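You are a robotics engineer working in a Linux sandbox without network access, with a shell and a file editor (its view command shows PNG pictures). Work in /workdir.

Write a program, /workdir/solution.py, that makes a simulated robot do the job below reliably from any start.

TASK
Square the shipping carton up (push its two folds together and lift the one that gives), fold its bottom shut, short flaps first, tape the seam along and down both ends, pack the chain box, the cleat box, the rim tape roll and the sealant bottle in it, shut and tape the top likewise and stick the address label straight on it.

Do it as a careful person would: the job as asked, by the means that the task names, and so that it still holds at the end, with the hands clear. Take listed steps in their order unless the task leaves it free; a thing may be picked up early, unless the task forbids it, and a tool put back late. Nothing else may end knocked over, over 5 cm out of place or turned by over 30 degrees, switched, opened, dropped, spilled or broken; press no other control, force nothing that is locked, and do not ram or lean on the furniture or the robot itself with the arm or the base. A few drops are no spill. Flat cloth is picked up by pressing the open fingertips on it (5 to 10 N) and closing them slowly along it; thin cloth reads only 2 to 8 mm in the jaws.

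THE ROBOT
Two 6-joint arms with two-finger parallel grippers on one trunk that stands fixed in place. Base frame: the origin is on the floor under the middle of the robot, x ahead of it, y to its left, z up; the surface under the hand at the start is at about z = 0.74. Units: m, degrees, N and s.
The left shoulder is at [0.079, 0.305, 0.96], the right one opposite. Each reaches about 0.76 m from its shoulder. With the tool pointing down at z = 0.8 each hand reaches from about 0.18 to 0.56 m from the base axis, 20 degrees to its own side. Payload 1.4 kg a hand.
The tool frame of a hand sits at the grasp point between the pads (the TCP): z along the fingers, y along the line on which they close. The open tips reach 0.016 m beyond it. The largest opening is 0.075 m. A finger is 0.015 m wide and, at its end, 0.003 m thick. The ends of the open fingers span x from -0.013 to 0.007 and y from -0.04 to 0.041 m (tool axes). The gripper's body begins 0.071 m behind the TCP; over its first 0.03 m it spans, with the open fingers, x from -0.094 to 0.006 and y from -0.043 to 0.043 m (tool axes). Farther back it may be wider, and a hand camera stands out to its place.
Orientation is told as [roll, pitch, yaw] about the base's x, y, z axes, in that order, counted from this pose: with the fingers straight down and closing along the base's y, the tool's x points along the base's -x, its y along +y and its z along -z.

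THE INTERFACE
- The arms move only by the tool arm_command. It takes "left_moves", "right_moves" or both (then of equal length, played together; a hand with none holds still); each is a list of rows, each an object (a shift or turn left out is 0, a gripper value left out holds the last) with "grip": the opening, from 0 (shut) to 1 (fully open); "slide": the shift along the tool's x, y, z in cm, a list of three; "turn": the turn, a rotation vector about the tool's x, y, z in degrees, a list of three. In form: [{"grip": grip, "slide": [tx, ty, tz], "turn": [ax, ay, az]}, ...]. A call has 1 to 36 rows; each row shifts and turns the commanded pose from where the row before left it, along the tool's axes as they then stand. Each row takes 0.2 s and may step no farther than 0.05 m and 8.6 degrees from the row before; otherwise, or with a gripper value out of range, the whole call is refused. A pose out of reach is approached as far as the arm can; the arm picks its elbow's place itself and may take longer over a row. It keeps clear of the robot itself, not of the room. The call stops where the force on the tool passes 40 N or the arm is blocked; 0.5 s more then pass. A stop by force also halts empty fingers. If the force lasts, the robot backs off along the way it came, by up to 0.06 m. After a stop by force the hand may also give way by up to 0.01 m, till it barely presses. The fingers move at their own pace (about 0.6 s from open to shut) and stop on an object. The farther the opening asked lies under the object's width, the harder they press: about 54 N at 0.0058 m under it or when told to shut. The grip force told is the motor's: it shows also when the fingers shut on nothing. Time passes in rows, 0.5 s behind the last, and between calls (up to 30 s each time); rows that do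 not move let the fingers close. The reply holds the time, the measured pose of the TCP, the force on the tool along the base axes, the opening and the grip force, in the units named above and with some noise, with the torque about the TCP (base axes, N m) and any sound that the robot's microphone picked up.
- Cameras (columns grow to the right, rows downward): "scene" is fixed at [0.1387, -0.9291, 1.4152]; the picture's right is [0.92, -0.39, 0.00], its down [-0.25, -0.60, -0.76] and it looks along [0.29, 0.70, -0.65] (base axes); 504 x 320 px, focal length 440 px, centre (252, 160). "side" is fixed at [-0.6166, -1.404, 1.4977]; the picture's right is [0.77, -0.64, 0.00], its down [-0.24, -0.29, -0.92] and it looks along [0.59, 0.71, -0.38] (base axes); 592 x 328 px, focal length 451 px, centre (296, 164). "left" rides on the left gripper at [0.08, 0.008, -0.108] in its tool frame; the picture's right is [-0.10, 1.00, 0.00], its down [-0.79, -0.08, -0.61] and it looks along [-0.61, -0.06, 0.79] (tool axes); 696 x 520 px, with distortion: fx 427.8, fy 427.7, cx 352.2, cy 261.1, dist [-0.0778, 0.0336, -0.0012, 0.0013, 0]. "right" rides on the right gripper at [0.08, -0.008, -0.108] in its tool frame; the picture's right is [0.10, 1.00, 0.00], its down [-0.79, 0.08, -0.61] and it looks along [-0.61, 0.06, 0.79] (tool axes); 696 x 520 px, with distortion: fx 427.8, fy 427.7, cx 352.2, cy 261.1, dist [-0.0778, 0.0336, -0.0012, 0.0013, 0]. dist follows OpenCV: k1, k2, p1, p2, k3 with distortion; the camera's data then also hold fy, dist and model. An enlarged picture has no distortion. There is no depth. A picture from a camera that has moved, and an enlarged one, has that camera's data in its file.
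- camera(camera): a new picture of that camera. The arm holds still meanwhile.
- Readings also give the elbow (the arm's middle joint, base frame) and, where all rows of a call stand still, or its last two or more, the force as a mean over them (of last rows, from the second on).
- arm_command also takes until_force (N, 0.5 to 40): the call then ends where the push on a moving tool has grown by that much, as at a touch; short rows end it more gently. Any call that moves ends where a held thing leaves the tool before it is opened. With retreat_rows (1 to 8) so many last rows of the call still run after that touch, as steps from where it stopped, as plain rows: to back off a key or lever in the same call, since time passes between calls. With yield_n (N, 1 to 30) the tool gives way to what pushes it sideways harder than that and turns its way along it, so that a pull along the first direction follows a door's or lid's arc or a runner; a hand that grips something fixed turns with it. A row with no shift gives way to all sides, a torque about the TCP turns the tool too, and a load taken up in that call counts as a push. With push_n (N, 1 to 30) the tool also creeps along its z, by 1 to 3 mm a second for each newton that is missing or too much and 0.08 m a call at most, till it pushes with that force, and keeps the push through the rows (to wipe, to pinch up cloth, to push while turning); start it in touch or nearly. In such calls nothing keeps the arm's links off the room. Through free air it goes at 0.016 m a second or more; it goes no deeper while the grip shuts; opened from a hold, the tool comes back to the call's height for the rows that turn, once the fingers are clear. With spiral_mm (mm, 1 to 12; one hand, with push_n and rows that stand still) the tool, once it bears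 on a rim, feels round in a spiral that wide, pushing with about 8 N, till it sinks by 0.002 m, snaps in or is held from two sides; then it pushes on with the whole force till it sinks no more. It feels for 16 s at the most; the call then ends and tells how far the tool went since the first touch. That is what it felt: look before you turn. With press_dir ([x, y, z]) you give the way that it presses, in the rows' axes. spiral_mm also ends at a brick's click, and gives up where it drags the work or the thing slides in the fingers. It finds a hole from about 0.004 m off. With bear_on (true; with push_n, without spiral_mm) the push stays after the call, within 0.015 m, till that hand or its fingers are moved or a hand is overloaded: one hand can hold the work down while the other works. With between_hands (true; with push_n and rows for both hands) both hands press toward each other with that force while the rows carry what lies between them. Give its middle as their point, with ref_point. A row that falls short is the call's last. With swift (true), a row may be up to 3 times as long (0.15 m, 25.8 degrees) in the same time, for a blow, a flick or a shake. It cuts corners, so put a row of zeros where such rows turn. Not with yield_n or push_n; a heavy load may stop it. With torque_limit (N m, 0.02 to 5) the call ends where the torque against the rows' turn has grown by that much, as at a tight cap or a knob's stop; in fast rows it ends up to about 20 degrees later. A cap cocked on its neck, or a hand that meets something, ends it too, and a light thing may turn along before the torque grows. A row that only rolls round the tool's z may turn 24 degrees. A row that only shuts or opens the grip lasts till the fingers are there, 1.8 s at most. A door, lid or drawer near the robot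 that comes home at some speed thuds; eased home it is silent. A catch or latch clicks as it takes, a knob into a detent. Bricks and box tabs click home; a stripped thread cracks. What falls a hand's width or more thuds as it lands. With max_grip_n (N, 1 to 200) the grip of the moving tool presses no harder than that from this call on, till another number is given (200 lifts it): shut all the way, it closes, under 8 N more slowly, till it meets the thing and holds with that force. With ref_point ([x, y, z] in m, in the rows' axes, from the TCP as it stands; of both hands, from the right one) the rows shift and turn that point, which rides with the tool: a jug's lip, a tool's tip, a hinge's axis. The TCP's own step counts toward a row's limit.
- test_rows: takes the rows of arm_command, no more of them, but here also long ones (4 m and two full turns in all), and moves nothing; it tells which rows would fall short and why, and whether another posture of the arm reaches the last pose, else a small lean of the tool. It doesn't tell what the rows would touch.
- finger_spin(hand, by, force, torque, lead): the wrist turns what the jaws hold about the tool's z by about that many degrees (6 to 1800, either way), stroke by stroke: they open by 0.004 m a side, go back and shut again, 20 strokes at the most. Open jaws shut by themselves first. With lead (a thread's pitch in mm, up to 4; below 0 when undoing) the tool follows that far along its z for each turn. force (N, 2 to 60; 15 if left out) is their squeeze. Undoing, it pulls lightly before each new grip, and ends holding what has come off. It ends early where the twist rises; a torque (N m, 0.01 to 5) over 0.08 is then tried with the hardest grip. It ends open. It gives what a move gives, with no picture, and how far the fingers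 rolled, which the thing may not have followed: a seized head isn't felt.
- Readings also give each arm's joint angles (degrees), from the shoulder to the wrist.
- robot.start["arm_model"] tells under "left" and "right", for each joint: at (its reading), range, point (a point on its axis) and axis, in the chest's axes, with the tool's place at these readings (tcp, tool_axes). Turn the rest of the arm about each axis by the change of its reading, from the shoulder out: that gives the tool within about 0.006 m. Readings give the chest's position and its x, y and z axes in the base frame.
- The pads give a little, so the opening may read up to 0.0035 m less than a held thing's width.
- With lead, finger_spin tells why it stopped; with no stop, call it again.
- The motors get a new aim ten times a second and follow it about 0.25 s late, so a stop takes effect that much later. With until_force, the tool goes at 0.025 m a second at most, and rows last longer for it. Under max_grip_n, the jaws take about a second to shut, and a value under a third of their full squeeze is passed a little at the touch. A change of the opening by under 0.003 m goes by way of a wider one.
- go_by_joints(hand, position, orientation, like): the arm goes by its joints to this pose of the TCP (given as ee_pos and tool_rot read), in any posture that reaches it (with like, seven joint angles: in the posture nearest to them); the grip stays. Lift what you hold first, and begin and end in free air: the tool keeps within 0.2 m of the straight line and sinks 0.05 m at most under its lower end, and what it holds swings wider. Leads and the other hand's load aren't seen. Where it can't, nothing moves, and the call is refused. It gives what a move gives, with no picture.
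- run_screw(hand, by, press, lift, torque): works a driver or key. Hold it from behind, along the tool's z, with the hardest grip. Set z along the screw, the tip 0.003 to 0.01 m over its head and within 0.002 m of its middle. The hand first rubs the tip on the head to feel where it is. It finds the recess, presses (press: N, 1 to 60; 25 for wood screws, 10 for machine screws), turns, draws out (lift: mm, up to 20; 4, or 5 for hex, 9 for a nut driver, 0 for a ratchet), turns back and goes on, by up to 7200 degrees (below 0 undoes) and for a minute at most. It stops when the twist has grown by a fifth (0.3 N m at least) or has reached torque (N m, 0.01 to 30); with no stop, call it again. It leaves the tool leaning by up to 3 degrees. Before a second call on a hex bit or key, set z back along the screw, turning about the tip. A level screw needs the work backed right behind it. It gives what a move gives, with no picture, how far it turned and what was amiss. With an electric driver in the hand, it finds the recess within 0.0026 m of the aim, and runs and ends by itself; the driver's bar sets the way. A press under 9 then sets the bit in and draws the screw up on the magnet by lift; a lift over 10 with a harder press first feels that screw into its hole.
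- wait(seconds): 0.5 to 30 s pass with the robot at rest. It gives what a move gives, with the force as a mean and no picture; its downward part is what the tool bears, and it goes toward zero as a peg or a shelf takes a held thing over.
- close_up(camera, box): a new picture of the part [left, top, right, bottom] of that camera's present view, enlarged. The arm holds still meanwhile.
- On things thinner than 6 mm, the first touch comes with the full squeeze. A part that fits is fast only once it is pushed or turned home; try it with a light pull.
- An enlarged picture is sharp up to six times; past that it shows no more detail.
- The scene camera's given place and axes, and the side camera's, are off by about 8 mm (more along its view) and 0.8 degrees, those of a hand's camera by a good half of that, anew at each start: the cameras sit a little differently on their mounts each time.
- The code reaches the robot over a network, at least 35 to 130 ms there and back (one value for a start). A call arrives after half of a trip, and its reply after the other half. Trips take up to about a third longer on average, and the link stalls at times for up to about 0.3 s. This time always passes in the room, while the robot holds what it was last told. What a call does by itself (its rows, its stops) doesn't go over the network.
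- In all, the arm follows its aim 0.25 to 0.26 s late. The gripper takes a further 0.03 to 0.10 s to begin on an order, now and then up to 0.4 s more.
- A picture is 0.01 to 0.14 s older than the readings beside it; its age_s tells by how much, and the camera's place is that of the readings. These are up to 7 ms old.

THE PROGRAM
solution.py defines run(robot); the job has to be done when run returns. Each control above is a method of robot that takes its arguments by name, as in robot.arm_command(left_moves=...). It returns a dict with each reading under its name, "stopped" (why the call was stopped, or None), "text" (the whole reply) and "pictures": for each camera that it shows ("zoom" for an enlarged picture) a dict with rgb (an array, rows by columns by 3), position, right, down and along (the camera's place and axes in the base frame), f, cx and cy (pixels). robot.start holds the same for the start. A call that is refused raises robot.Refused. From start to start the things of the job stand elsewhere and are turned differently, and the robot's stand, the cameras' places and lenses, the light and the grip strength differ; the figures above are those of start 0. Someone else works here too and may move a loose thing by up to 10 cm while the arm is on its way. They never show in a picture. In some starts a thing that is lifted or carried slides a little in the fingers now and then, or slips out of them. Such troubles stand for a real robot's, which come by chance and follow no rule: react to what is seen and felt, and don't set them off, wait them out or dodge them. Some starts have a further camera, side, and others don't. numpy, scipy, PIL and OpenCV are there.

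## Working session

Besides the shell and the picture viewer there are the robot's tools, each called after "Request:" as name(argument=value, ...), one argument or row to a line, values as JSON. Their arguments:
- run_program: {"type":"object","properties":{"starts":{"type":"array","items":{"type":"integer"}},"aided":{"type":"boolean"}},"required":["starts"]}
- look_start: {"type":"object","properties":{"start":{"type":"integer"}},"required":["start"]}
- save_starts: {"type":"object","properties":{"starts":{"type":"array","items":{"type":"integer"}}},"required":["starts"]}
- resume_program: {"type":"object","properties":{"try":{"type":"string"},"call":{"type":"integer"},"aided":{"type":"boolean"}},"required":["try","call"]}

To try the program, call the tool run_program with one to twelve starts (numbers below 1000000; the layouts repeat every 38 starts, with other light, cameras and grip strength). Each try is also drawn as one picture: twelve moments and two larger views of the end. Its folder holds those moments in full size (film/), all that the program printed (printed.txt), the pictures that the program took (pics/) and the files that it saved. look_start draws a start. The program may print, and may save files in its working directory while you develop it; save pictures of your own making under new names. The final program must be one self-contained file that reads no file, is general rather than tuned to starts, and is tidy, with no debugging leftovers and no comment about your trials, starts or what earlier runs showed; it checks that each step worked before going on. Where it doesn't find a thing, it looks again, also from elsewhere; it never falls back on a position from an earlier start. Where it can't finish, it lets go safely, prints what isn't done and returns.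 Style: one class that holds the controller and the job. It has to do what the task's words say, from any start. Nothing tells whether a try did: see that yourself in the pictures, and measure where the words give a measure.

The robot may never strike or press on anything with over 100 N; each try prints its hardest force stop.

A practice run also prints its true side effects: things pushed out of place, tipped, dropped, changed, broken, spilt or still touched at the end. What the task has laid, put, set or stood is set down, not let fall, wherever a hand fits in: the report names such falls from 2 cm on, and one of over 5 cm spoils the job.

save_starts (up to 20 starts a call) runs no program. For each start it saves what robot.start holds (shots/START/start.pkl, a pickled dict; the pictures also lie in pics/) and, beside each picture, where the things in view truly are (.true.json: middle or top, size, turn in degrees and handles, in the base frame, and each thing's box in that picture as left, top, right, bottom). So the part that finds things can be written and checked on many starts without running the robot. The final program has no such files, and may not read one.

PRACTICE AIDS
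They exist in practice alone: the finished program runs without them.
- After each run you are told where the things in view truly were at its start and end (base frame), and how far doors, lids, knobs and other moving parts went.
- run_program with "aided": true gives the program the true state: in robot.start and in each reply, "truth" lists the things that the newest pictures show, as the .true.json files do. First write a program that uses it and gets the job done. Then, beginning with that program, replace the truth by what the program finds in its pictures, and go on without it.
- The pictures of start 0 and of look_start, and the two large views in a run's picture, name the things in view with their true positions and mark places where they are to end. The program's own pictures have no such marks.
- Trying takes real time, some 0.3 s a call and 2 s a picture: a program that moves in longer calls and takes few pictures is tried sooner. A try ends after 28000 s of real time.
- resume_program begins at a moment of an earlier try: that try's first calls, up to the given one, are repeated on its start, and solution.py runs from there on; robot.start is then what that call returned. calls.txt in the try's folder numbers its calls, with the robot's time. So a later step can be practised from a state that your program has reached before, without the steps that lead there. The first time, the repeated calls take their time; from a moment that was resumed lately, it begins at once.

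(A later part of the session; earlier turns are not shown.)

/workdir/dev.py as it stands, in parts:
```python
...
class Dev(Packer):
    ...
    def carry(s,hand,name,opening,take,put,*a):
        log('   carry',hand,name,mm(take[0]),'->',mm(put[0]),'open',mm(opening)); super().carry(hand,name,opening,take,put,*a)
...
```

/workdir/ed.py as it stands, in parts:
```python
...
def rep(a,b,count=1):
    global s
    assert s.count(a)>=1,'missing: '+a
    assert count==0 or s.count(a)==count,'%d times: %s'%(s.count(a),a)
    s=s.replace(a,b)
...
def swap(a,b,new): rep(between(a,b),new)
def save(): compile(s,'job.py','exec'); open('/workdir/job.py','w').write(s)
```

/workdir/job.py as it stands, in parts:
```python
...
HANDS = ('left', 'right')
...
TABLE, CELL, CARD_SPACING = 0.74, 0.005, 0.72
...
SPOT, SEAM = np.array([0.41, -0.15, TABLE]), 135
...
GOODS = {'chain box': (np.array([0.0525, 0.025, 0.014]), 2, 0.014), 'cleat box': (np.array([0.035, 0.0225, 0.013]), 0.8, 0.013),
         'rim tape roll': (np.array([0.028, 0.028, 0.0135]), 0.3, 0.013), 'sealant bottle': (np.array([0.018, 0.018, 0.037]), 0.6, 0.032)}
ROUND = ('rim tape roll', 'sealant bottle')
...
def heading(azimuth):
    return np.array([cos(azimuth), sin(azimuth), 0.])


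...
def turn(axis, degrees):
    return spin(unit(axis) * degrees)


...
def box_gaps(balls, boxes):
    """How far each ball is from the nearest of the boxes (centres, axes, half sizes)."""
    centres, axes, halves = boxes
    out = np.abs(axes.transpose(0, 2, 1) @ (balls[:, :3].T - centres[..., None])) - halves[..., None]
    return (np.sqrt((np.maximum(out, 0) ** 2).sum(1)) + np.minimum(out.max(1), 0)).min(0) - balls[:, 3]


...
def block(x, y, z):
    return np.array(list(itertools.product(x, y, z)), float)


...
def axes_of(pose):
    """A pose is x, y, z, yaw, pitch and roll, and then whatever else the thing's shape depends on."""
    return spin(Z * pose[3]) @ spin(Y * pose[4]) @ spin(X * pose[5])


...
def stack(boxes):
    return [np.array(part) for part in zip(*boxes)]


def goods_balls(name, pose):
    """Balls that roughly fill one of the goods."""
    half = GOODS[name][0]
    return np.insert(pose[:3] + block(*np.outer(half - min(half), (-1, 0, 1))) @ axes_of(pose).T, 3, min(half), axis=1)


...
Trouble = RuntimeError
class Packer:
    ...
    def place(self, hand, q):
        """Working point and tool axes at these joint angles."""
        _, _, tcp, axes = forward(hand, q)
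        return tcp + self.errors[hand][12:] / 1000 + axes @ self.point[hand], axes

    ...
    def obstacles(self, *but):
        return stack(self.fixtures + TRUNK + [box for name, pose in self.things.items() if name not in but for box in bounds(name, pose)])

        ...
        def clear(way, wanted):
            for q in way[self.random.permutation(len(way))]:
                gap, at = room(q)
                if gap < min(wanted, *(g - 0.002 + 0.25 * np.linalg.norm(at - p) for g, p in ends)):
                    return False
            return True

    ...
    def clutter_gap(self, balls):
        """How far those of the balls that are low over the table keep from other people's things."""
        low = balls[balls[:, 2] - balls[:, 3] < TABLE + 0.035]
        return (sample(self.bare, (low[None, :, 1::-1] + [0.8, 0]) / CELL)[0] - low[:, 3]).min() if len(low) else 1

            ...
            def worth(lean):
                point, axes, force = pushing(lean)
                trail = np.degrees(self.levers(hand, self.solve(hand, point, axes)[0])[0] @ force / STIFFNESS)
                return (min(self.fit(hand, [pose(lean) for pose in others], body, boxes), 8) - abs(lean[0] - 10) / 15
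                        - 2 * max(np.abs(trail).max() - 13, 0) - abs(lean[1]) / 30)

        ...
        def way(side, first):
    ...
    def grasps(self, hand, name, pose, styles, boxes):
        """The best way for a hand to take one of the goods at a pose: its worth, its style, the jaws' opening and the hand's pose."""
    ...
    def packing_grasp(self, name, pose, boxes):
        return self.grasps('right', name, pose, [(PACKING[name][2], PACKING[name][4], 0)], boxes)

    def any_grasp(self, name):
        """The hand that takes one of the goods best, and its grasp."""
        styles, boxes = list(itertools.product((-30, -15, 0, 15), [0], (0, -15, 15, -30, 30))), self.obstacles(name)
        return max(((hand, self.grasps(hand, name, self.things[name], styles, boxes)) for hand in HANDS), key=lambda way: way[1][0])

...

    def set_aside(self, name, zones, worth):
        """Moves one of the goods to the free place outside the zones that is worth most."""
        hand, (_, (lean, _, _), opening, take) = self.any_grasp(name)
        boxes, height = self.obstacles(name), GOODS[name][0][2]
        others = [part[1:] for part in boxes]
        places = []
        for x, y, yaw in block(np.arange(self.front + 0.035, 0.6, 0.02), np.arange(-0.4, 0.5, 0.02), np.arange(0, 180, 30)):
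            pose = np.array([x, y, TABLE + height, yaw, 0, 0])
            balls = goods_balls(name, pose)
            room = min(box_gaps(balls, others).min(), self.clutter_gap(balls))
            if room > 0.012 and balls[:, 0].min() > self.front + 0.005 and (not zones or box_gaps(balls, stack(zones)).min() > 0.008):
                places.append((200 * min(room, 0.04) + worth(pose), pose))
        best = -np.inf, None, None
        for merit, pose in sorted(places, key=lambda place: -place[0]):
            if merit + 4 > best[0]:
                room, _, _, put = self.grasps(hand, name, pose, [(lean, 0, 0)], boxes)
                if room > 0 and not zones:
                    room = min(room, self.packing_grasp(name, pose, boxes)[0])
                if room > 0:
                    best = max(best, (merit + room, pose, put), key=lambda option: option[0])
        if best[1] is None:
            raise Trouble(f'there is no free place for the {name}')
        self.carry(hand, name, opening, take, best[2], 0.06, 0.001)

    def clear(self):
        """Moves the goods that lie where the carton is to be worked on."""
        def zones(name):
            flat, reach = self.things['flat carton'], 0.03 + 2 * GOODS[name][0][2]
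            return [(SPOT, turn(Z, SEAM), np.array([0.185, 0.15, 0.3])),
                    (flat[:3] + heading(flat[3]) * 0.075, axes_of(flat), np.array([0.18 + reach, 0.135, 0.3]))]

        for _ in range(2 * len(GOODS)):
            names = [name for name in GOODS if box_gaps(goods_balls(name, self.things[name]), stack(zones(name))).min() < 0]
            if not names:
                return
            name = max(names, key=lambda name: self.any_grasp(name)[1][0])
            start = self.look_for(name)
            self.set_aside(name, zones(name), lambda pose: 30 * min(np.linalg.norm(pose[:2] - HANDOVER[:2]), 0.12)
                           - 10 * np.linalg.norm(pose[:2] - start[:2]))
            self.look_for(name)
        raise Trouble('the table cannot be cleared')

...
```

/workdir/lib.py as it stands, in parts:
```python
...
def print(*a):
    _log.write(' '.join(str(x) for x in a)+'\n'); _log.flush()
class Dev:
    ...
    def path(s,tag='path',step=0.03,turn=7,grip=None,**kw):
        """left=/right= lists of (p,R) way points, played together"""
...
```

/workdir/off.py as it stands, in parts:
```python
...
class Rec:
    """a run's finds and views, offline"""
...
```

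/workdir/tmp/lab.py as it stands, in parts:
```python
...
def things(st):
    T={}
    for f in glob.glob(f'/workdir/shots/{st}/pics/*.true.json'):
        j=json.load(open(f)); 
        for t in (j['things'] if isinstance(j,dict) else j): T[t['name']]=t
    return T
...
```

```bash
cd /workdir; cat dev.py; cat off.py; cat L.sh; cat ed.py; cat s.sh
```

```text
"""practice wrapper: logging, truth, resume"""
import os; os.environ['OMP_NUM_THREADS']=os.environ['OPENBLAS_NUM_THREADS']='1'
import sys,time,pickle,traceback,copy; sys.path.insert(0,'/workdir')
from job import *
import job
cv2.setNumThreads(1)
np.set_printoptions(precision=3,suppress=True,linewidth=200)
_log=open('log.txt','w')
def log(*a): _log.write(' '.join(str(x) for x in a)+'\n'); _log.flush()
job.print=log
def loads(path):
    out=[]
    with open(path,'rb') as f:
        while True:
            try: out.append(pickle.load(f))
            except EOFError: return out
def dump(name,x):
    with open(name,'ab') as f: pickle.dump(x,f)
mm=lambda v:np.round(np.asarray(v)*1000).astype(int).tolist()
class Dev(Packer):
    loud=(); first=0; last=99; tries=4
    def __init__(s,robot,resume=None,**kw):
        s.truth={}; s.now={}; s.n=0; s.index=0; s.step=''
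        super().__init__(robot)
        if resume:
            name,s.first=resume; f=s.first; s.__dict__.update(pickle.load(open(f'/workdir/runs/{name}/state{f}.pkl','rb'))); s.first=f
            log('resumed',s.t,robot.start.get('t'))
        s.t0=time.time(); s.__dict__.update(kw); s.take(robot.start); pickle.dump(robot.start,open('start.pkl','wb'))
    def take(s,r):
        if 'truth' in r:
            s.now={t['name'].replace('shipping carton ',''):t for t in r['truth']}; s.truth.update(s.now)
    def call(s,control,**kw):
        r=super().call(control,**kw); s.n+=1; s.take(r)
        if control=='go_by_joints': log('   resync',kw['hand'],r.get('stopped'))
        return r
    def steps(s): s.index=s.first; return super().steps()[s.first:s.last+1]
    def attempt(s,title,step):
        s.t=s.reading['t']; s.step=title
        pickle.dump({k:v for k,v in s.__dict__.items() if k not in('robot','reading','now','loud','last','tries','fits')},open(f'state{s.index}.pkl','wb'))
        log('== %d %s [call %d, t %.0f, real %.0f, cpu %.0f]'%(s.index,title,s.n,s.t,time.time()-s.t0,time.process_time())); count=[0]
        def wrapped():
            count[0]+=1
            if count[0]>s.tries: raise SystemExit
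            try: step()
            except Trouble as e: log('   !! TROUBLE',[f'{f.name}:{f.lineno}' for f in traceback.extract_tb(e.__traceback__) if 'job.py' in f.filename]); s.report('at',HANDS); s.angles(); raise
        ok=super().attempt(title,wrapped); s.angles(); s.index+=1
        if s.index>s.last: s.t=s.reading['t']; pickle.dump({k:v for k,v in s.__dict__.items() if k not in('robot','reading','now','loud','last','tries','fits')},open(f'state{s.index}.pkl','wb')); log('== end call',s.n)
        return ok
    def let_go(s):
        try: super().let_go()
        except Trouble as e: log('   !! LET_GO',e,[f'{f.name}:{f.lineno}' for f in traceback.extract_tb(e.__traceback__) if 'job.py' in f.filename]); raise
    def run(s):
        try: super().run()
        except SystemExit: log('gave up')
        except Exception: log(traceback.format_exc())
        log('finished t %.0f real %.0f cpu %.0f'%(s.reading['t'],time.time()-s.t0,time.process_time()))
    def report(s,tag,hands):
        t='   [%d] %s'%(s.n,tag)
        for h in hands:
            p,R=s.pose(h); g=s.goal[h]
            t+=' |%s %s e%s a%.0f F%s w%.0f'%(h[0],mm(p),mm(p-g[0]),np.linalg.norm(turn_between(R,g[1])),np.round(s.felt(h)).astype(int).tolist(),s.opening(h)*1000)
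        for l in s.reading.get('text','').split('\n'):
            if l and not l.startswith(('t:','left_','right_','chest','left joints','right joints','stops so far','stopped in')): t+=' // '+l[:90]
        log(t.replace(', ',' '))
    def move(s,ways,*a,**kw):
        super().move(ways,*a,**kw); f=sys._getframe(1); names=[]
        while f.f_code.co_name in('go','shift','travel','move','settle','roll','rest'): names.append(f.f_code.co_name); f=f.f_back
        if f.f_code.co_name in s.loud and 'rest' not in names: s.report(f.f_code.co_name+':%d'%f.f_lineno,ways); s.extra(f.f_code.co_name)
    def extra(s,fn):
        if fn in('square','fold','stand_up','lay_down'): s.angles()
        if fn=='tape' and s.load['right'][0]>4: s.gun()
    def angles(s):
        t=' '.join('%s=%.0f'%(k[0]+k.split()[1][0].upper(),v['now']) for k,v in sorted(s.now.items(),key=lambda a:a[0].split()[1:]+a[0].split()[:1]) if 'now' in v and k.split()[0] in('left','right','front','back'))
        c=s.now.get('shipping carton'); log('       ',t,c and (mm(c['centre']),c['yaw'],c['tilt']))
    def view_of(s,camera,picture):
        v=super().view_of(camera,picture); v.n=s.n
        if s.n: dump('views.pkl',(s.n,camera,{k:x for k,x in picture.items() if k!='rgb'},{k:x for k,x in s.reading.items() if k not in('pictures','truth')}))
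        return v
    def refine(s,*a,**k):
        r=super().refine(*a,**k); s.fits=getattr(s,'fits',[])[-11:]+[r]
        f=sys._getframe(1).f_code.co_name
        if f in('glance','check_unmoved','check'):
            s.note(a[0],a[3],[a[1]],()); s.show(f,r,len(a[3]))
        return r
    offset=NONE
    def versus(s,name,pose):
        t=s.truth.get({'tape gun':'red tape gun','flat carton':'shipping carton','carton':'shipping carton','loose label':'address label'}.get(name,name))
        if not t: return ''
        if name=='carton':
            A=axes_of(pose); d=min((pose[:3]+A@(k*SHORT*(Y*cos(pose[7])+X*sin(pose[7]))+Z*(pose[6]+WALL/2)+Y*pose[8]/2)-t['centre'] for k in(1,-1)),key=np.linalg.norm)
        else: d=pose[:3]-t['centre']
        return 'err %s %.1f'%(mm(d-s.offset),0 if name in ROUND else wrap(pose[3]-t['yaw'],180))+(' tilt %s'%t['tilt'] if t.get('tilt') and name!='carton' else '')
    def note(s,name,views,guesses,a):
        dump('finds.pkl',dict(n=s.n,name=name,views=[(v.n,v.camera) for v in views],guesses=guesses,args=a,things=copy.deepcopy(s.things),errors=dict(s.errors),mount=s.mount,fixtures=s.fixtures,truth=s.truth))
    def show(s,tag,f,n):
        pose=f.pose
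        log(('   [%d] %s %s %dv %.2f/%d u%.1f %s %.0f %s %s'%(s.n,tag,f.name,n,f.share,f.visible,1000*f.unsure,mm(pose[:3]),pose[3],np.round(pose[7:]*np.r_[1,1000,1,1,1,1]).astype(int).tolist() if f.name=='carton' else '',s.versus(f.name,pose))).replace(', ',' '))
    def find(s,name,views,guesses,*a):
        s.fits=[]; s.note(name,views,guesses,a); ok=super().find(name,views,guesses,*a)
        s.show('found' if ok else 'MISSED',max(s.fits,key=lambda f:f.share-(f.unsure>.003)),len(views)); s.fits=[]
        return ok
    def calibrate(s,*a):
        f=super().calibrate(*a); s.show('calib',f,len(a[1])); return f
    def recalibrate(s,*a):
        super().recalibrate(*a)
        if 'shipping carton' in s.truth: s.offset=(s.things['flat carton'][:3]-s.truth['shipping carton']['centre'])*[1,1,0]
        log('   recalib',mm(s.offset),*[np.round(s.errors[h][[0,1,2,3,4,5,12,13,14]],1).tolist() for h in HANDS]); log('   ',*[k.split()[-2 if 'box' in k else -1]+s.versus(k,p)[3:].replace(', ',' ') for k,p in s.things.items()])
    def map_table(s,v):
        super().map_table(v); log('   front %.3f'%s.front); cv2.imwrite('bare.png',np.clip(s.bare[::-1,::-1]*4000,0,255).astype(np.uint8))
    def carry(s,hand,name,opening,take,put,*a):
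        log('   carry',hand,name,mm(take[0]),'->',mm(put[0]),'open',mm(opening)); super().carry(hand,name,opening,take,put,*a)
    def true_roller(s):
        g=s.now.get('red tape gun')
        if not g: return None
        c=np.array(g['centre']); h=np.array(g['handles'][0]); G0=s.pose('right')[1]@GUN_HOLD.T
        gz=G0[:,2]; v=h-c; v=unit(v-gz*(v@gz)); gx=turn(gz,-np.degrees(np.arctan2(.017,.09)))@-v
        return c+np.column_stack([gx,cross(gz,gx),gz])@ROLLER
    def gun(s):
        r=s.true_roller(); top,seam=s.carton; f=lambda p:mm([(p-top)@heading(seam),(p-top)@heading(seam-90),p[2]-top[2]]); F=s.felt('right')
        log('        roller read',f(s.pose('right')[0]),'true',None if r is None else f(r),'F(D,N,Z)',np.round([F@heading(seam),F@heading(seam-90),F[2]],1))
"""offline helpers"""
import sys,pickle,time,json,glob; sys.path.insert(0,'/workdir'); sys.path.insert(0,'/workdir/tmp')
from job import *
from lay import things
np.set_printoptions(precision=4,suppress=True,linewidth=200)
def fake(start): return Packer(SimpleNamespace(start=start))
def draw(P,view,items,scale=1,cmap=None):
    im=view.rgb[...,::-1].copy() if cmap is None else np.dstack([(colour_map(view,cmap)*255).astype(np.uint8)]*3)
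    for c in cv2.findContours(255-view.free,cv2.RETR_LIST,cv2.CHAIN_APPROX_NONE)[0]: cv2.polylines(im,[c],True,(255,255,0),1)
    for name,pose in items:
        pl=P.camera_place(view); cs,parts=solids(name,pose); r=render(view.free.shape,pixels(view,pl,cs),cs,parts,pl[0])
        for c in cv2.findContours((r==2).astype(np.uint8),cv2.RETR_LIST,cv2.CHAIN_APPROX_NONE)[0]: cv2.polylines(im,[c],True,(255,0,255),1)
        for p in P.sight(name,pose,view,.004,P.obstacles(name)).at: cv2.circle(im,tuple(np.round(p).astype(int)),1,(0,255,0),-1)
    return cv2.resize(im,None,fx=scale,fy=scale,interpolation=cv2.INTER_AREA)
def sheet(ims,cols,out='/workdir/tmp/m.png'):
    h=max(i.shape[0] for i in ims); w=max(i.shape[1] for i in ims); S=np.zeros((h*-(-len(ims)//cols),w*cols,3),np.uint8)
    for k,i in enumerate(ims): S[k//cols*h:k//cols*h+i.shape[0],k%cols*w:k%cols*w+i.shape[1]]=i
    cv2.imwrite(out,S)
def loads(path):
    out=[]
    with open(path,'rb') as f:
        while True:
            try: out.append(pickle.load(f))
            except EOFError: return out
class Rec:
    """a run's finds and views, offline"""
    def __init__(s,run):
        s.d=f'/workdir/runs/{run}'; s.finds=loads(s.d+'/finds.pkl'); s.metas=loads(s.d+'/views.pkl'); st=int(run.split('start')[1])
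        try: s.start=pickle.load(open(s.d+'/start.pkl','rb'))
        except FileNotFoundError: s.start=pickle.load(open(f'/workdir/shots/{st}/start.pkl','rb'))
        s.P=fake(s.start); files=sorted(glob.glob(f'{s.d}/pics/*.png'),key=lambda f:int(f.split('/')[-1].split('_')[0])); files=[f for f in files if '/000_' not in f]
        s.metas=[m for k,m in enumerate(s.metas) if sum(o[0]==m[0] for o in s.metas)==1]; s.files=files
    def view(s,n,cam):
        P=s.P
        if n==0: P.reading=s.start; return P.view_of(cam,s.start['pictures'][cam])
        k=[k for k,m in enumerate(s.metas) if m[0]==n and m[1]==cam][0]; _,_,meta,P.reading=s.metas[k]
        f=sorted(glob.glob(f'{s.d}/pics/*.png'),key=lambda f:int(f.split('/')[-1].split('_')[0]))[k-len(s.metas)]
        return P.view_of(cam,dict(meta,rgb=cv2.imread(f)[...,::-1].copy()))
    def pick(s,name=None,n=None,k=0):
        f=[f for f in s.finds if name in(None,f['name']) and n in(None,f['n'])][k]; P=s.P
        P.errors=dict(f['errors']); P.mount=dict(f['mount']); P.things={k:v.copy() for k,v in f['things'].items()}; P.fixtures=f['fixtures']
        f['v']=[s.view(*v) for v in f['views']]
        return f
def crop(P,view,name,pose,size=220,cmap=None,pad=1.5,lines=True):
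    pl=P.camera_place(view); cs,parts=solids(name,pose); sp=pixels(view,pl,cs); H,W=view.free.shape
    c=(sp.max(0)+sp.min(0))/2; half=max(np.ptp(sp,axis=0).max()/2*pad,12)
    if not(0<c[0]<W and 0<c[1]<H): return None
    k=size/2/half; M=np.array([[k,0,size/2-k*c[0]],[0,k,size/2-k*c[1]]])
    src=view.rgb[...,::-1].copy() if cmap is None else np.dstack([(colour_map(view,cmap)*255).astype(np.uint8)]*3)
    im=cv2.warpAffine(src,M,(size,size),flags=cv2.INTER_LINEAR); T=lambda p:p@M[:,:2].T+M[:,2]
    if lines:
        r=render((size,size),T(sp),cs,parts,pl[0])
        for q in cv2.findContours((r==2).astype(np.uint8),cv2.RETR_LIST,cv2.CHAIN_APPROX_NONE)[0]: cv2.polylines(im,[q],True,(255,0,255),1)
        s=P.sight(name,pose,view,.004,P.obstacles(name))
        for p in (T(s.at) if len(s.at) else []): cv2.circle(im,tuple(np.round(p).astype(int)),1,(0,255,0),-1)
        cv2.putText(im,'%d/%d'%(len(s.at),s.visible),(2,12),0,.45,(0,255,255),1)
    return im
def tpose(f,name):
    t=f['truth'][{'tape gun':'red tape gun'}.get(name,name)]; return np.r_[t['centre'],t['yaw'],0,0]
#!/bin/bash
# L.sh run-number [start] [grep pattern] [width]
cd /workdir; for d in runs/$1_start${2:-*}; do echo "## $d"; grep -E "${3:-.}" $d/log.txt | cut -c1-${4:-170}; done
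"""edit helper: from ed import *; rep(a,b); save()"""
s=open('/workdir/job.py').read()
def rep(a,b,count=1):
    global s
    assert s.count(a)>=1,'missing: '+a
    assert count==0 or s.count(a)==count,'%d times: %s'%(s.count(a),a)
    s=s.replace(a,b)
def between(a,b):
    i=s.index(a); return s[i:s.index(b,i)]
def swap(a,b,new): rep(between(a,b),new)
def save(): compile(s,'job.py','exec'); open('/workdir/job.py','w').write(s)
#!/bin/bash
# montage of the last N pictures of the last run: s.sh N cols scale [dir]
cd /workdir; d=${4:-$(ls -d runs/* | tail -1)}; python3 mont.py tmp/m.png ${2:-2} ${3:-0.7} $(ls $d/pics/*.png | tail -${1:-4})
```

```bash
cd /workdir; sed -n 745,780p job.py; cat solution.py; ls runs | tail -12; ./L.sh 065 '*' '==|TROUBLE|Trying' | head -60
```

```text
        for lenience in (30, 8, 3, 1.5) if cameras and len(fits) == 1 else (3, 1.5):
            miss = np.concatenate(misses(values))
            slopes = np.array([np.concatenate(misses(values + 0.001 * u)) - miss for u in units]) / 0.001
            weights = 0.25 / (1 + (miss / lenience) ** 2) ** 2
            spreads = np.linalg.inv(slopes * weights @ slopes.T + np.eye(len(units)))
            values = values - spreads @ (slopes @ (weights * miss) + (values - usual)[spread > 0] / spread[spread > 0]) @ units
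        self.errors.update(zip(cameras, values[ends[-1]:].reshape(-1, 15)))
        for fit, pose, unsure, miss in zip(fits, np.split(values, ends), np.split(np.diag(units.T @ spreads @ units) ** 0.5, ends), misses(values)):
            fit.pose, fit.unsure, fit.visible = pose, max(unsure[:2]), sum(s.visible for s in fit.sights)
            fit.share = (np.abs(miss) < 3).sum() / max(fit.visible, 12)

    def look_again(self, fit, views, reach):
        boxes = self.obstacles(fit.name) if fit.name != 'fingers' else None
        fit.sights = [self.sight(fit.name, fit.pose, view, reach, boxes) for view in views]

    def refine(self, name, guess, doubt, views, reaches=(0.012, 0.006, 0.004)):
        fit = SimpleNamespace(name=name, pose=guess, guess=guess, doubt=doubt)
        for reach in reaches:
            self.look_again(fit, views, reach)
            self.adjust([fit])
        return fit

    def find_fingers(self, hand, picture):
        """Works out from where its own fingers show how a hand's camera sits on its mount."""
        view = self.view_of(hand, picture)
        view.joints, view.free[:round(len(view.free) * 0.74)] = None, 255
        fit = self.refine('fingers', np.r_[np.zeros(6), self.opening(hand)], np.r_[[0.005] * 3, np.zeros(4)], [view],
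                          (0.015, 0.012, 0.006, 0.003, 0.002, 0.001))
        self.mount[hand] = -fit.pose[:3]

    def calibrate(self, pose, views):
        """Works out from views of the flat carton how the arms and cameras differ from what they tell."""
        flat = SimpleNamespace(name='flat carton', pose=pose, guess=pose, doubt=np.array([0.05, 0.05, 0, 10, 0, 0]), sights=[])
        for view in views:
            own = self.search(flat.name, pose, [view], 0.06, range(-10, 11, 2))
            own = self.refine(flat.name, own, np.array([0.02, 0.02, 0.01, 3, 3, 3]), [view], (0.02, 0.012, 0.006, 0.003))
import sys; sys.path.insert(0,'/workdir')
from dev import *
def run(robot):
    Dev(robot,tries=2,loud=('square','stand_up','lay_down','tape','hold_down','carry','label','take_gun','put_gun_back')).run()
062_start37
063_start37
064_start12
064_start29
064_start37
064_start9
065_start0
065_start12
065_start23
065_start29
065_start37
065_start9
## runs/065_start0
== 0 look over the table [call 0, t 0, real 0, cpu 1]
== 1 make room [call 38, t 112, real 112, cpu 24]
   !! TROUBLE ['clear:1204', 'look_for:829']
Trying to make room: the chain box is not to be found
   !! TROUBLE ['clear:1205', 'set_aside:1189']
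Trying to make room: there is no free place for the rim tape roll
## runs/065_start12
== 0 look over the table [call 0, t 0, real 0, cpu 1]
   !! TROUBLE ['survey:908', 'look_for:829']
Trying to look over the table: the address label is not to be found
   !! TROUBLE ['survey:901', 'look_for:829']
Trying to look over the table: the card is not to be found
## runs/065_start23
== 0 look over the table [call 0, t 0, real 0, cpu 1]
   !! TROUBLE ['survey:908', 'look_for:829']
Trying to look over the table: the chain box is not to be found
== 1 make room [call 95, t 274, real 249, cpu 44]
   !! TROUBLE ['clear:1205', 'set_aside:1190', 'carry:1141', 'glance:835']
Trying to make room: the rim tape roll is not where it was
   !! TROUBLE ['clear:1205', 'set_aside:1190', 'carry:1141', 'glance:835']
Trying to make room: the rim tape roll is not where it was
## runs/065_start29
== 0 look over the table [call 0, t 0, real 0, cpu 0]
   !! TROUBLE ['survey:908', 'look_for:829']
Trying to look over the table: the sealant bottle is not to be found
   !! TROUBLE ['survey:908', 'look_for:829']
Trying to look over the table: the tape gun is not to be found
## runs/065_start37
== 0 look over the table [call 0, t 0, real 0, cpu 1]
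== 1 make room [call 45, t 121, real 110, cpu 22]
== 2 square the carton up [call 96, t 221, real 195, cpu 29]
   !! TROUBLE ['square:973']
Trying to square the carton up: the carton does not open
   !! TROUBLE ['square:967']
Trying to square the carton up: a fingertip has slipped over its fold
## runs/065_start9
== 0 look over the table [call 0, t 0, real 0, cpu 1]
   !! TROUBLE ['survey:901', 'look_for:829']
Trying to look over the table: the card is not to be found
   !! TROUBLE ['survey:908', 'look_for:829']
Trying to look over the table: the tape gun is not to be found
```

```bash
cd /workdir; cat py; cat tmp/surv.py; ./L.sh 065 0 | tail -22; python3 - <<'E'
import cv2,numpy as np,glob
ims=[cv2.imread(f) for f in sorted(glob.glob('/workdir/runs/065_start*/bare.png'))]
print(sorted(glob.glob('/workdir/runs/065_start*/bare.png')))
cv2.imwrite('/workdir/tmp/m.png',cv2.resize(np.vstack(ims),None,fx=2,fy=2,interpolation=cv2.INTER_NEAREST))
E
```

```text
#!/bin/bash
rm -f /workdir/tmp/m.png
cd /workdir; OMP_NUM_THREADS=1 OPENBLAS_NUM_THREADS=1 PYTHONPATH=$PYTHONPATH:/workdir python3 "$@"
from off import *
import job
def survey(run):
    R=Rec(run); P=R.P; f=R.finds[0]; T=f['truth']; P.mount=dict(f['mount']); P.errors={c:np.zeros(15) for c in R.start['pictures']}; P.things={}
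    views=[R.view(0,c) for c in R.start['pictures']]+[R.view(*v) for v in f['views'] if v[0]]
    flat=P.search('flat carton',np.array([0.45,-0.2,TABLE,-90,0,0]),views[:len(P.errors)],0.25,range(-60,61,6)); t=time.process_time()
    fit=P.calibrate(flat,views); P.things['flat carton']=fit.pose; corners=solids('flat carton',flat)[0][::3]
    card=np.array([corners[:,0].max(),flat[1]-0.05,TABLE,0,-60,0])
    guesses={'card':(card+np.r_[0.04,np.zeros(5)],0.2,0),'tape gun':([0.48,flat[1]-0.4,TABLE+0.029,0,0,0],0.2,180),'address label':([0.55,flat[1]+0.3,TABLE+0.075,-90,0,0],0.22,60),**{n:([0.45,flat[1]+0.3,TABLE+h[2],0,0,0],0.26,90) for n,(h,_,_) in GOODS.items()}}
    def errs():
        off=(P.things['flat carton'][:3]-T['shipping carton']['centre'])*[1,1,0]; out='%s '%mm(off[:2])
        for k,p in P.things.items():
            if k in('card','flat carton'): continue
            tp=tpose(f,k); out+=' %s %s%.0f'%(k[:4],mm(p[:3]-tp[:3]-off),wrap(p[3]-tp[3]) if k not in ROUND else 0)
        return out.replace(', ',' ')+' card %s'%(mm(P.things['card'][:2]-off[:2]) if 'card' in P.things else None)
    ref=P.refine; fits=[]
    P.refine=lambda *a:(fits.append(ref(*a)),fits[-1])[1]
    s='%s calib %.2f (%.0fs)'%(run,fit.share,time.process_time()-t)
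    for name,(g,reach,swing) in guesses.items():
        fits.clear(); ok=P.find(name,views,[np.array(g)],reach,swing); s+=' '+('' if ok else 'MISSED ')+name[:4]+' '+'/'.join('%.0f'%(100*x.share) for x in fits)
    print(s,'(%.0fs)'%(time.process_time()-t)); print('   ',errs()); P.recalibrate(views); print('   ',errs(),'(%.0fs)'%(time.process_time()-t)); return R,views,f
mm=lambda v:np.round(np.asarray(v)*1000).astype(int).tolist()
if __name__=='__main__':
    for run in sys.argv[1:]: survey(run)
   carry left cleat box [300, -11, 753] -> [280, 40, 753] open 63
   [87] carry:1140 |l [301 -10 807] e[1 1 4] a0 F[0 0 -2] w63
   [88] found cleat box 1v 0.71 u0.5 [301, -12, 754] 8  err [-6, 2, 1] 0.2
   [89] carry:1142 |l [303 -12 780] e[2 0 5] a0 F[0 0 -2] w63
   [90] carry:1143 |l [301 -14 776] e[0 -1 1] a0 F[0 0 -3] w63
   [91] carry:1144 |l [302 -14 753] e[1 -1 0] a1 F[0 0 -2] w63
   [93] carry:1153 |l [301 -11 813] e[0 1 0] a1 F[0 0 -1] w44
   [94] carry:1154 |l [282 40 814] e[2 0 1] a1 F[0 0 -1] w44
   [95] carry:1155 |l [280 40 813] e[0 0 0] a0 F[0 0 -1] w44
   [96] carry:1156 |l [280 39 771] e[0 -1 2] a1 F[0 0 -2] w44
   [97] carry:1157 |l [280 40 770] e[0 0 1] a0 F[0 0 -2] w44
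   [98] carry:1158 |l [280 40 754] e[0 0 0] a0 F[0 0 -2] w44
   [99] carry:1164 |l [279 40 753] e[-1 0 -1] a0 F[1 0 -2] w54
   [100] carry:1165 |l [279 41 812] e[-1 1 -1] a0 F[0 0 1] w54
   [106] found cleat box 3v 0.72 u0.6 [279, 35, 755] -148  err [-8, -2, 2] 1.6
   [111] found rim tape roll 3v 0.99 u1.0 [490, -99, 753] 0  err [-6, 6, 0] 0.0
   !! TROUBLE ['clear:1205', 'set_aside:1189']
   [111] at |l [49 576 978] e[-1 -4 -2] a1 F[0 0 2] w75 |r [421 -267 862] e[0 -1 2] a0 F[0 1 0] w75
        bB=0 fB=0 lB=0 rB=-0 bT=0 fT=0 lT=0 bW=178 lW=2 rW=2 None
Trying to make room: there is no free place for the rim tape roll
gave up
finished t 272 real 263 cpu 42
['/workdir/runs/065_start0/bare.png', '/workdir/runs/065_start23/bare.png', '/workdir/runs/065_start37/bare.png']
```

View /workdir/tmp/m.png

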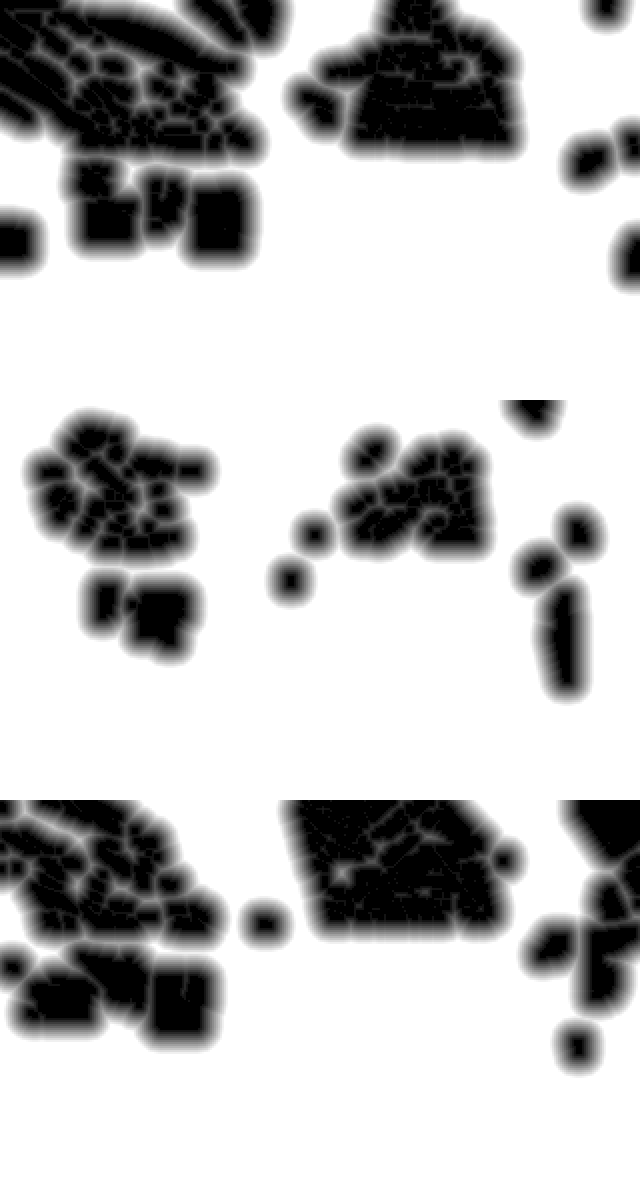

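View /workdir/start0/pics/000_scene.png

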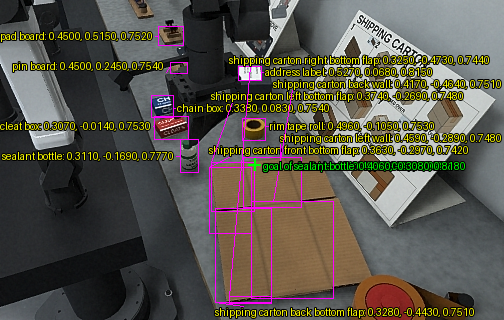

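```bash
cd /workdir; cat > tmp/t1.py <<'E'
from off import *
R=Rec('065_start0'); P=R.P
st=pickle.load(open(R.d+'/state1.pkl','rb')); 
for k in('errors','mount','things','fixtures','lenses','front','bare'): setattr(P,k,st[k])
P.things=R.finds[-1]['things']
for k,v in P.things.items(): print(k,v)
print(P.front)
name='rim tape roll'
hand,(w,(lean,_,sw),opening,take)=P.any_grasp(name); print(hand,w,lean,sw,opening)
for h in HANDS:
    styles, boxes = list(itertools.product((-30, -15, 0, 15), [0], (0, -15, 15, -30, 30))), P.obstacles(name)
    print(h,P.grasps(h,name,P.things[name],styles,boxes)[:3])
P.carry=lambda *a:print('carry',a[0],a[4][0])
flat,reach=P.things['flat carton'],0.03+2*GOODS[name][0][2]
zones=[(SPOT, turn(Z, SEAM), np.array([0.185, 0.15, 0.3])),(flat[:3] + heading(flat[3]) * 0.075, axes_of(flat), np.array([0.18 + reach, 0.135, 0.3]))]
t=time.time()
try: P.set_aside(name,zones,lambda p:0)
except Exception as e: print(e)
print(time.time()-t)
E
./py tmp/t1.py; cat tmp/dry.py
```

```text
flat carton [   0.4453   -0.3149    0.74   -103.3447    0.        0.    ]
card [  0.6181  -0.2814   0.7412  -0.1822 -60.       0.    ]
tape gun [ 0.4557 -0.6707  0.7673 12.741   0.      0.    ]
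address label [   0.5179    0.0716    0.8154 -110.9166    0.        0.    ]
rim tape roll [ 0.4884 -0.1017  0.754   0.      0.      0.    ]
sealant bottle [ 0.3048 -0.167   0.7766  0.      0.      0.    ]
chain box [   0.2993    0.1589    0.7564 -180.1891    0.        0.    ]
cleat box [   0.2787    0.0347    0.7546 -148.3531    0.        0.    ]
0.245
right 6.0 0 0 0.074
left (5.25, (-30, 0, 0), np.float64(0.074))
right (6.0, (0, 0, 0), np.float64(0.074))
there is no free place for the rim tape roll
6.191232204437256
from off import *
import job,traceback
SC=pickle.load(open('tmp/scene.pkl','rb'))
def shift_of(st):
    g=SC[st]['gun']; d=np.round((g[:2]-[.505,-.58])/.05)*.05
    return np.r_[{16:(0,0),24:(-.05,-.05)}.get(st,d),0]
class Dry(Packer):
    def __init__(s,st):
        S=pickle.load(open(f'shots/{st}/start.pkl','rb')); s.st=st
        super().__init__(SimpleNamespace(start=S,Refused=ValueError)); s.reading=dict(S); s.notes={}; s.title=''; s.carries=[]; s.rows=0; s.wid=None
        s.lenses={c:s.view_of(c,S['pictures'][c]) for c in HANDS}
    def call(s,control,**kw):
        s.heard+='rip snap'
        for h in HANDS:
            p,R=s.goal[h][:2]; s.reading[h+'_ee_pos']=p-R@s.point[h]; s.reading[h+'_tool_rot']=Rotation.from_matrix(R@DOWN).as_euler('xyz',degrees=True)
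            for r in kw.get(h+'_moves',[]):
                if 'grip' in r: s.reading[h+'_grip_width']=max(r['grip']*.075,s.wid or 0); assert 0<=r['grip']<=1,r
        s.rows+=max(len(kw.get(h+'_moves',[])) for h in HANDS)+2.5
        s.reading['stopped']=None; s.reading['text']=''; return s.reading
    def grip(s,h,o,**kw):
        f=sys._getframe(1); s.wid={'carry':lambda:2*f.f_locals['half'][1],'take_gun':lambda:.021}.get(f.f_code.co_name,lambda:0)()
        super().grip(h,o,**kw); s.wid=None
    def note(s,k,v,lim):
        if v<lim and v<s.notes.get((s.title,k),99): s.notes[s.title,k]=v
    def aim(s,h,p,R,F):
        q,m=s.solve(h,p,R); s.note(h[0]+"J%d"%(1+np.minimum(q-LOW,HIGH-q).argmin()),m,2)
        L,b=s.levers(h,q); s.note(h[0]+'trail',-np.abs(np.degrees((L@F+b)/STIFFNESS)).max(),-13.5)
        balls=s.balls(h,q,s.body(h))
        for k,pose in s.things.items():
            if 'carton' in k or k==s.target: continue
            s.note(h[0]+'-'+k.split()[-1 if 'tape' in k else 0],box_gaps(balls,stack(bounds(k,pose))).min()*1000,2)
        return super().aim(h,p,R,F)
    target=None
    def picture(s,h): return SimpleNamespace(camera=h,joints=s.joints(h))
    def overviews(s,p): return []
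    def find(s,name,views,guesses,*a):
        s.things[name]=guesses[0].copy(); s.target=name
        if name=='carton':
            for k,pose in s.things.items():
                if k!='carton':
                    cs=solids('carton',guesses[0])[0]; cs=np.vstack([cs,(cs[:,None]+cs[None]).reshape(-1,3)/2])
                    s.note('carton-'+k,box_gaps(np.insert(cs,3,0,axis=1),stack(bounds(k,pose))).min()*1000,12)
        return True
    def check_unmoved(s,n): pass
    def put_gun_back(s): s.target='tape gun'; super().put_gun_back()
    def carry(s,h,name,o,take,put,over,fall):
        s.target=name; s.carries.append(h[0]+name[:2]+('' if over>.1 else '(%.2f,%.2f)'%tuple(put[0][:2]))); super().carry(h,name,o,take,put,over,fall)
    def survey(s):
        T=things(s.st); d=shift_of(s.st); c=T['shipping carton']
        s.things={'flat carton':np.r_[c['centre'][:2],TABLE,c['yaw'],0,0],'card':np.r_[d+[.6825,-.24,TABLE],0,-60,0],'tape gun':np.r_[d+[.509,-.576,.769],10,0,0]}
        for k in (*GOODS,'address label'): s.things[k]=np.r_[T[k]['centre'],T[k]['yaw'],0,0]
        s.fixtures+=bounds('card',s.things['card']+np.r_[Y*.72,NONE]); s.front=.25+d[0]
        cells=block(np.arange(0,1,CELL),np.arange(-.8,.8,CELL),[TABLE]).reshape(200,-1,3)-d
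        bad=((abs(cells[...,0]-.5)<.055)&(abs(cells[...,1]-.345)<.065))|((cells[...,1]>.43)&(cells[...,0]>.42))
        s.bare=cv2.distanceTransform((~bad).astype(np.uint8),cv2.DIST_L2,5)*CELL
        f=s.things['flat carton']; u,v=heading(f[3]),heading(f[3]+90); gaps=[]
        for th in (90,135):
            pts=np.array([f[:3]-u*.105+v*b+(u*cos(th)+Z*sin(th))*a for a in np.linspace(0,.15,16) for b in np.linspace(-.128,.128,15)])
            gaps.append(box_gaps(np.insert(pts,3,0,axis=1),stack(bounds('address label',s.things['address label']))).min()*1000)
        s.note('overhang(%d)'%gaps[0],gaps[1],8)
    def attempt(s,title,step):
        s.title=''.join(w[0] for w in title.split()) if len(title)>16 else title
        try: step(); return True
        except Trouble as e: s.notes[s.title,str(e)+str([f.lineno for f in traceback.extract_tb(e.__traceback__)[1:]])]=0; return False
if __name__=='__main__':
    job.print=lambda *a:None
    for st in map(int,sys.argv[1:]):
        t=time.time(); D=Dry(st); D.run()
        print(st,'%.0fs cpu %.0fs sim'%(time.time()-t,D.rows*.2),' '.join(D.carries),'|','; '.join('%s:%s %.0f'%(*k,v) for k,v in D.notes.items()),flush=True)
```

```bash
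cd /workdir; cat > e1.py <<'E'
from ed import *
swap("    def any_grasp(self, name):","    def carry(",'''    def any_grasps(self, name):
        """The hands that can take one of the goods, each with its grasps, the best first."""
        boxes = self.obstacles(name)
        ways = [(hand, *self.grasps(hand, name, self.things[name], [(lean, 0, sideways) for sideways in (0, -15, 15, -30, 30)], boxes))
                for hand in HANDS for lean in (0, -15, 15, -30)]
        return sorted(ways, key=lambda way: -way[1])

''')
swap("    def set_aside(self","    def clear(self",'''    def set_aside(self, name, zones, worth):
        """Moves one of the goods to the free place outside the zones that is worth most."""
        boxes, height, places = self.obstacles(name), GOODS[name][0][2], []
        others = [part[1:] for part in boxes]
        for x, y, yaw in block(np.arange(self.front + 0.035, 0.6, 0.02), np.arange(-0.4, 0.5, 0.02), [0] if name in ROUND else range(0, 180, 30)):
            pose = np.array([x, y, TABLE + height, yaw, 0, 0])
            balls = goods_balls(name, pose)
            room = min(box_gaps(balls, others).min(), self.clutter_gap(balls))
            if room > 0.012 and balls[:, 0].min() > self.front + 0.005 and (not zones or box_gaps(balls, stack(zones)).min() > 0.008):
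                places.append((200 * min(room, 0.04) + worth(pose), pose))
        ways = self.any_grasps(name)
        for hand, ease, (lean, _, _), opening, take in ways:
            best = -np.inf, None
            for merit, pose in sorted(places, key=lambda place: -place[0]):
                if merit + 4 > best[0] and ease > min(0, ways[0][1] - 2):
                    room, _, _, put = self.grasps(hand, name, pose, [(lean, 0, 0)], boxes)
                    if room > 0 and not zones:
                        room = min(room, self.packing_grasp(name, pose, boxes)[0])
                    if room > 0:
                        best = max(best, (merit + room, put), key=lambda option: option[0])
            if best[1]:
                return self.carry(hand, name, opening, take, best[1], 0.06, 0.001)
        raise Trouble(f'there is no free place for the {name}')

''')
rep("self.any_grasp(name)[1][0])","self.any_grasps(name)[0][1])")
save()
E
python3 e1.py; sed -i "s/^hand,(w.*//" tmp/t1.py; ./py tmp/t1.py | tail -3
cat > solution.py <<'E'
import sys; sys.path.insert(0,'/workdir')
from dev import *
def run(robot):
    Dev(robot,tries=2,loud=('square','stand_up','lay_down','tape','hold_down','label','take_gun','put_gun_back')).run()
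E
```

```text
right (6.0, (0, 0, 0), np.float64(0.074))
carry right [0.42   0.12   0.7566]
2.3129642009735107
```

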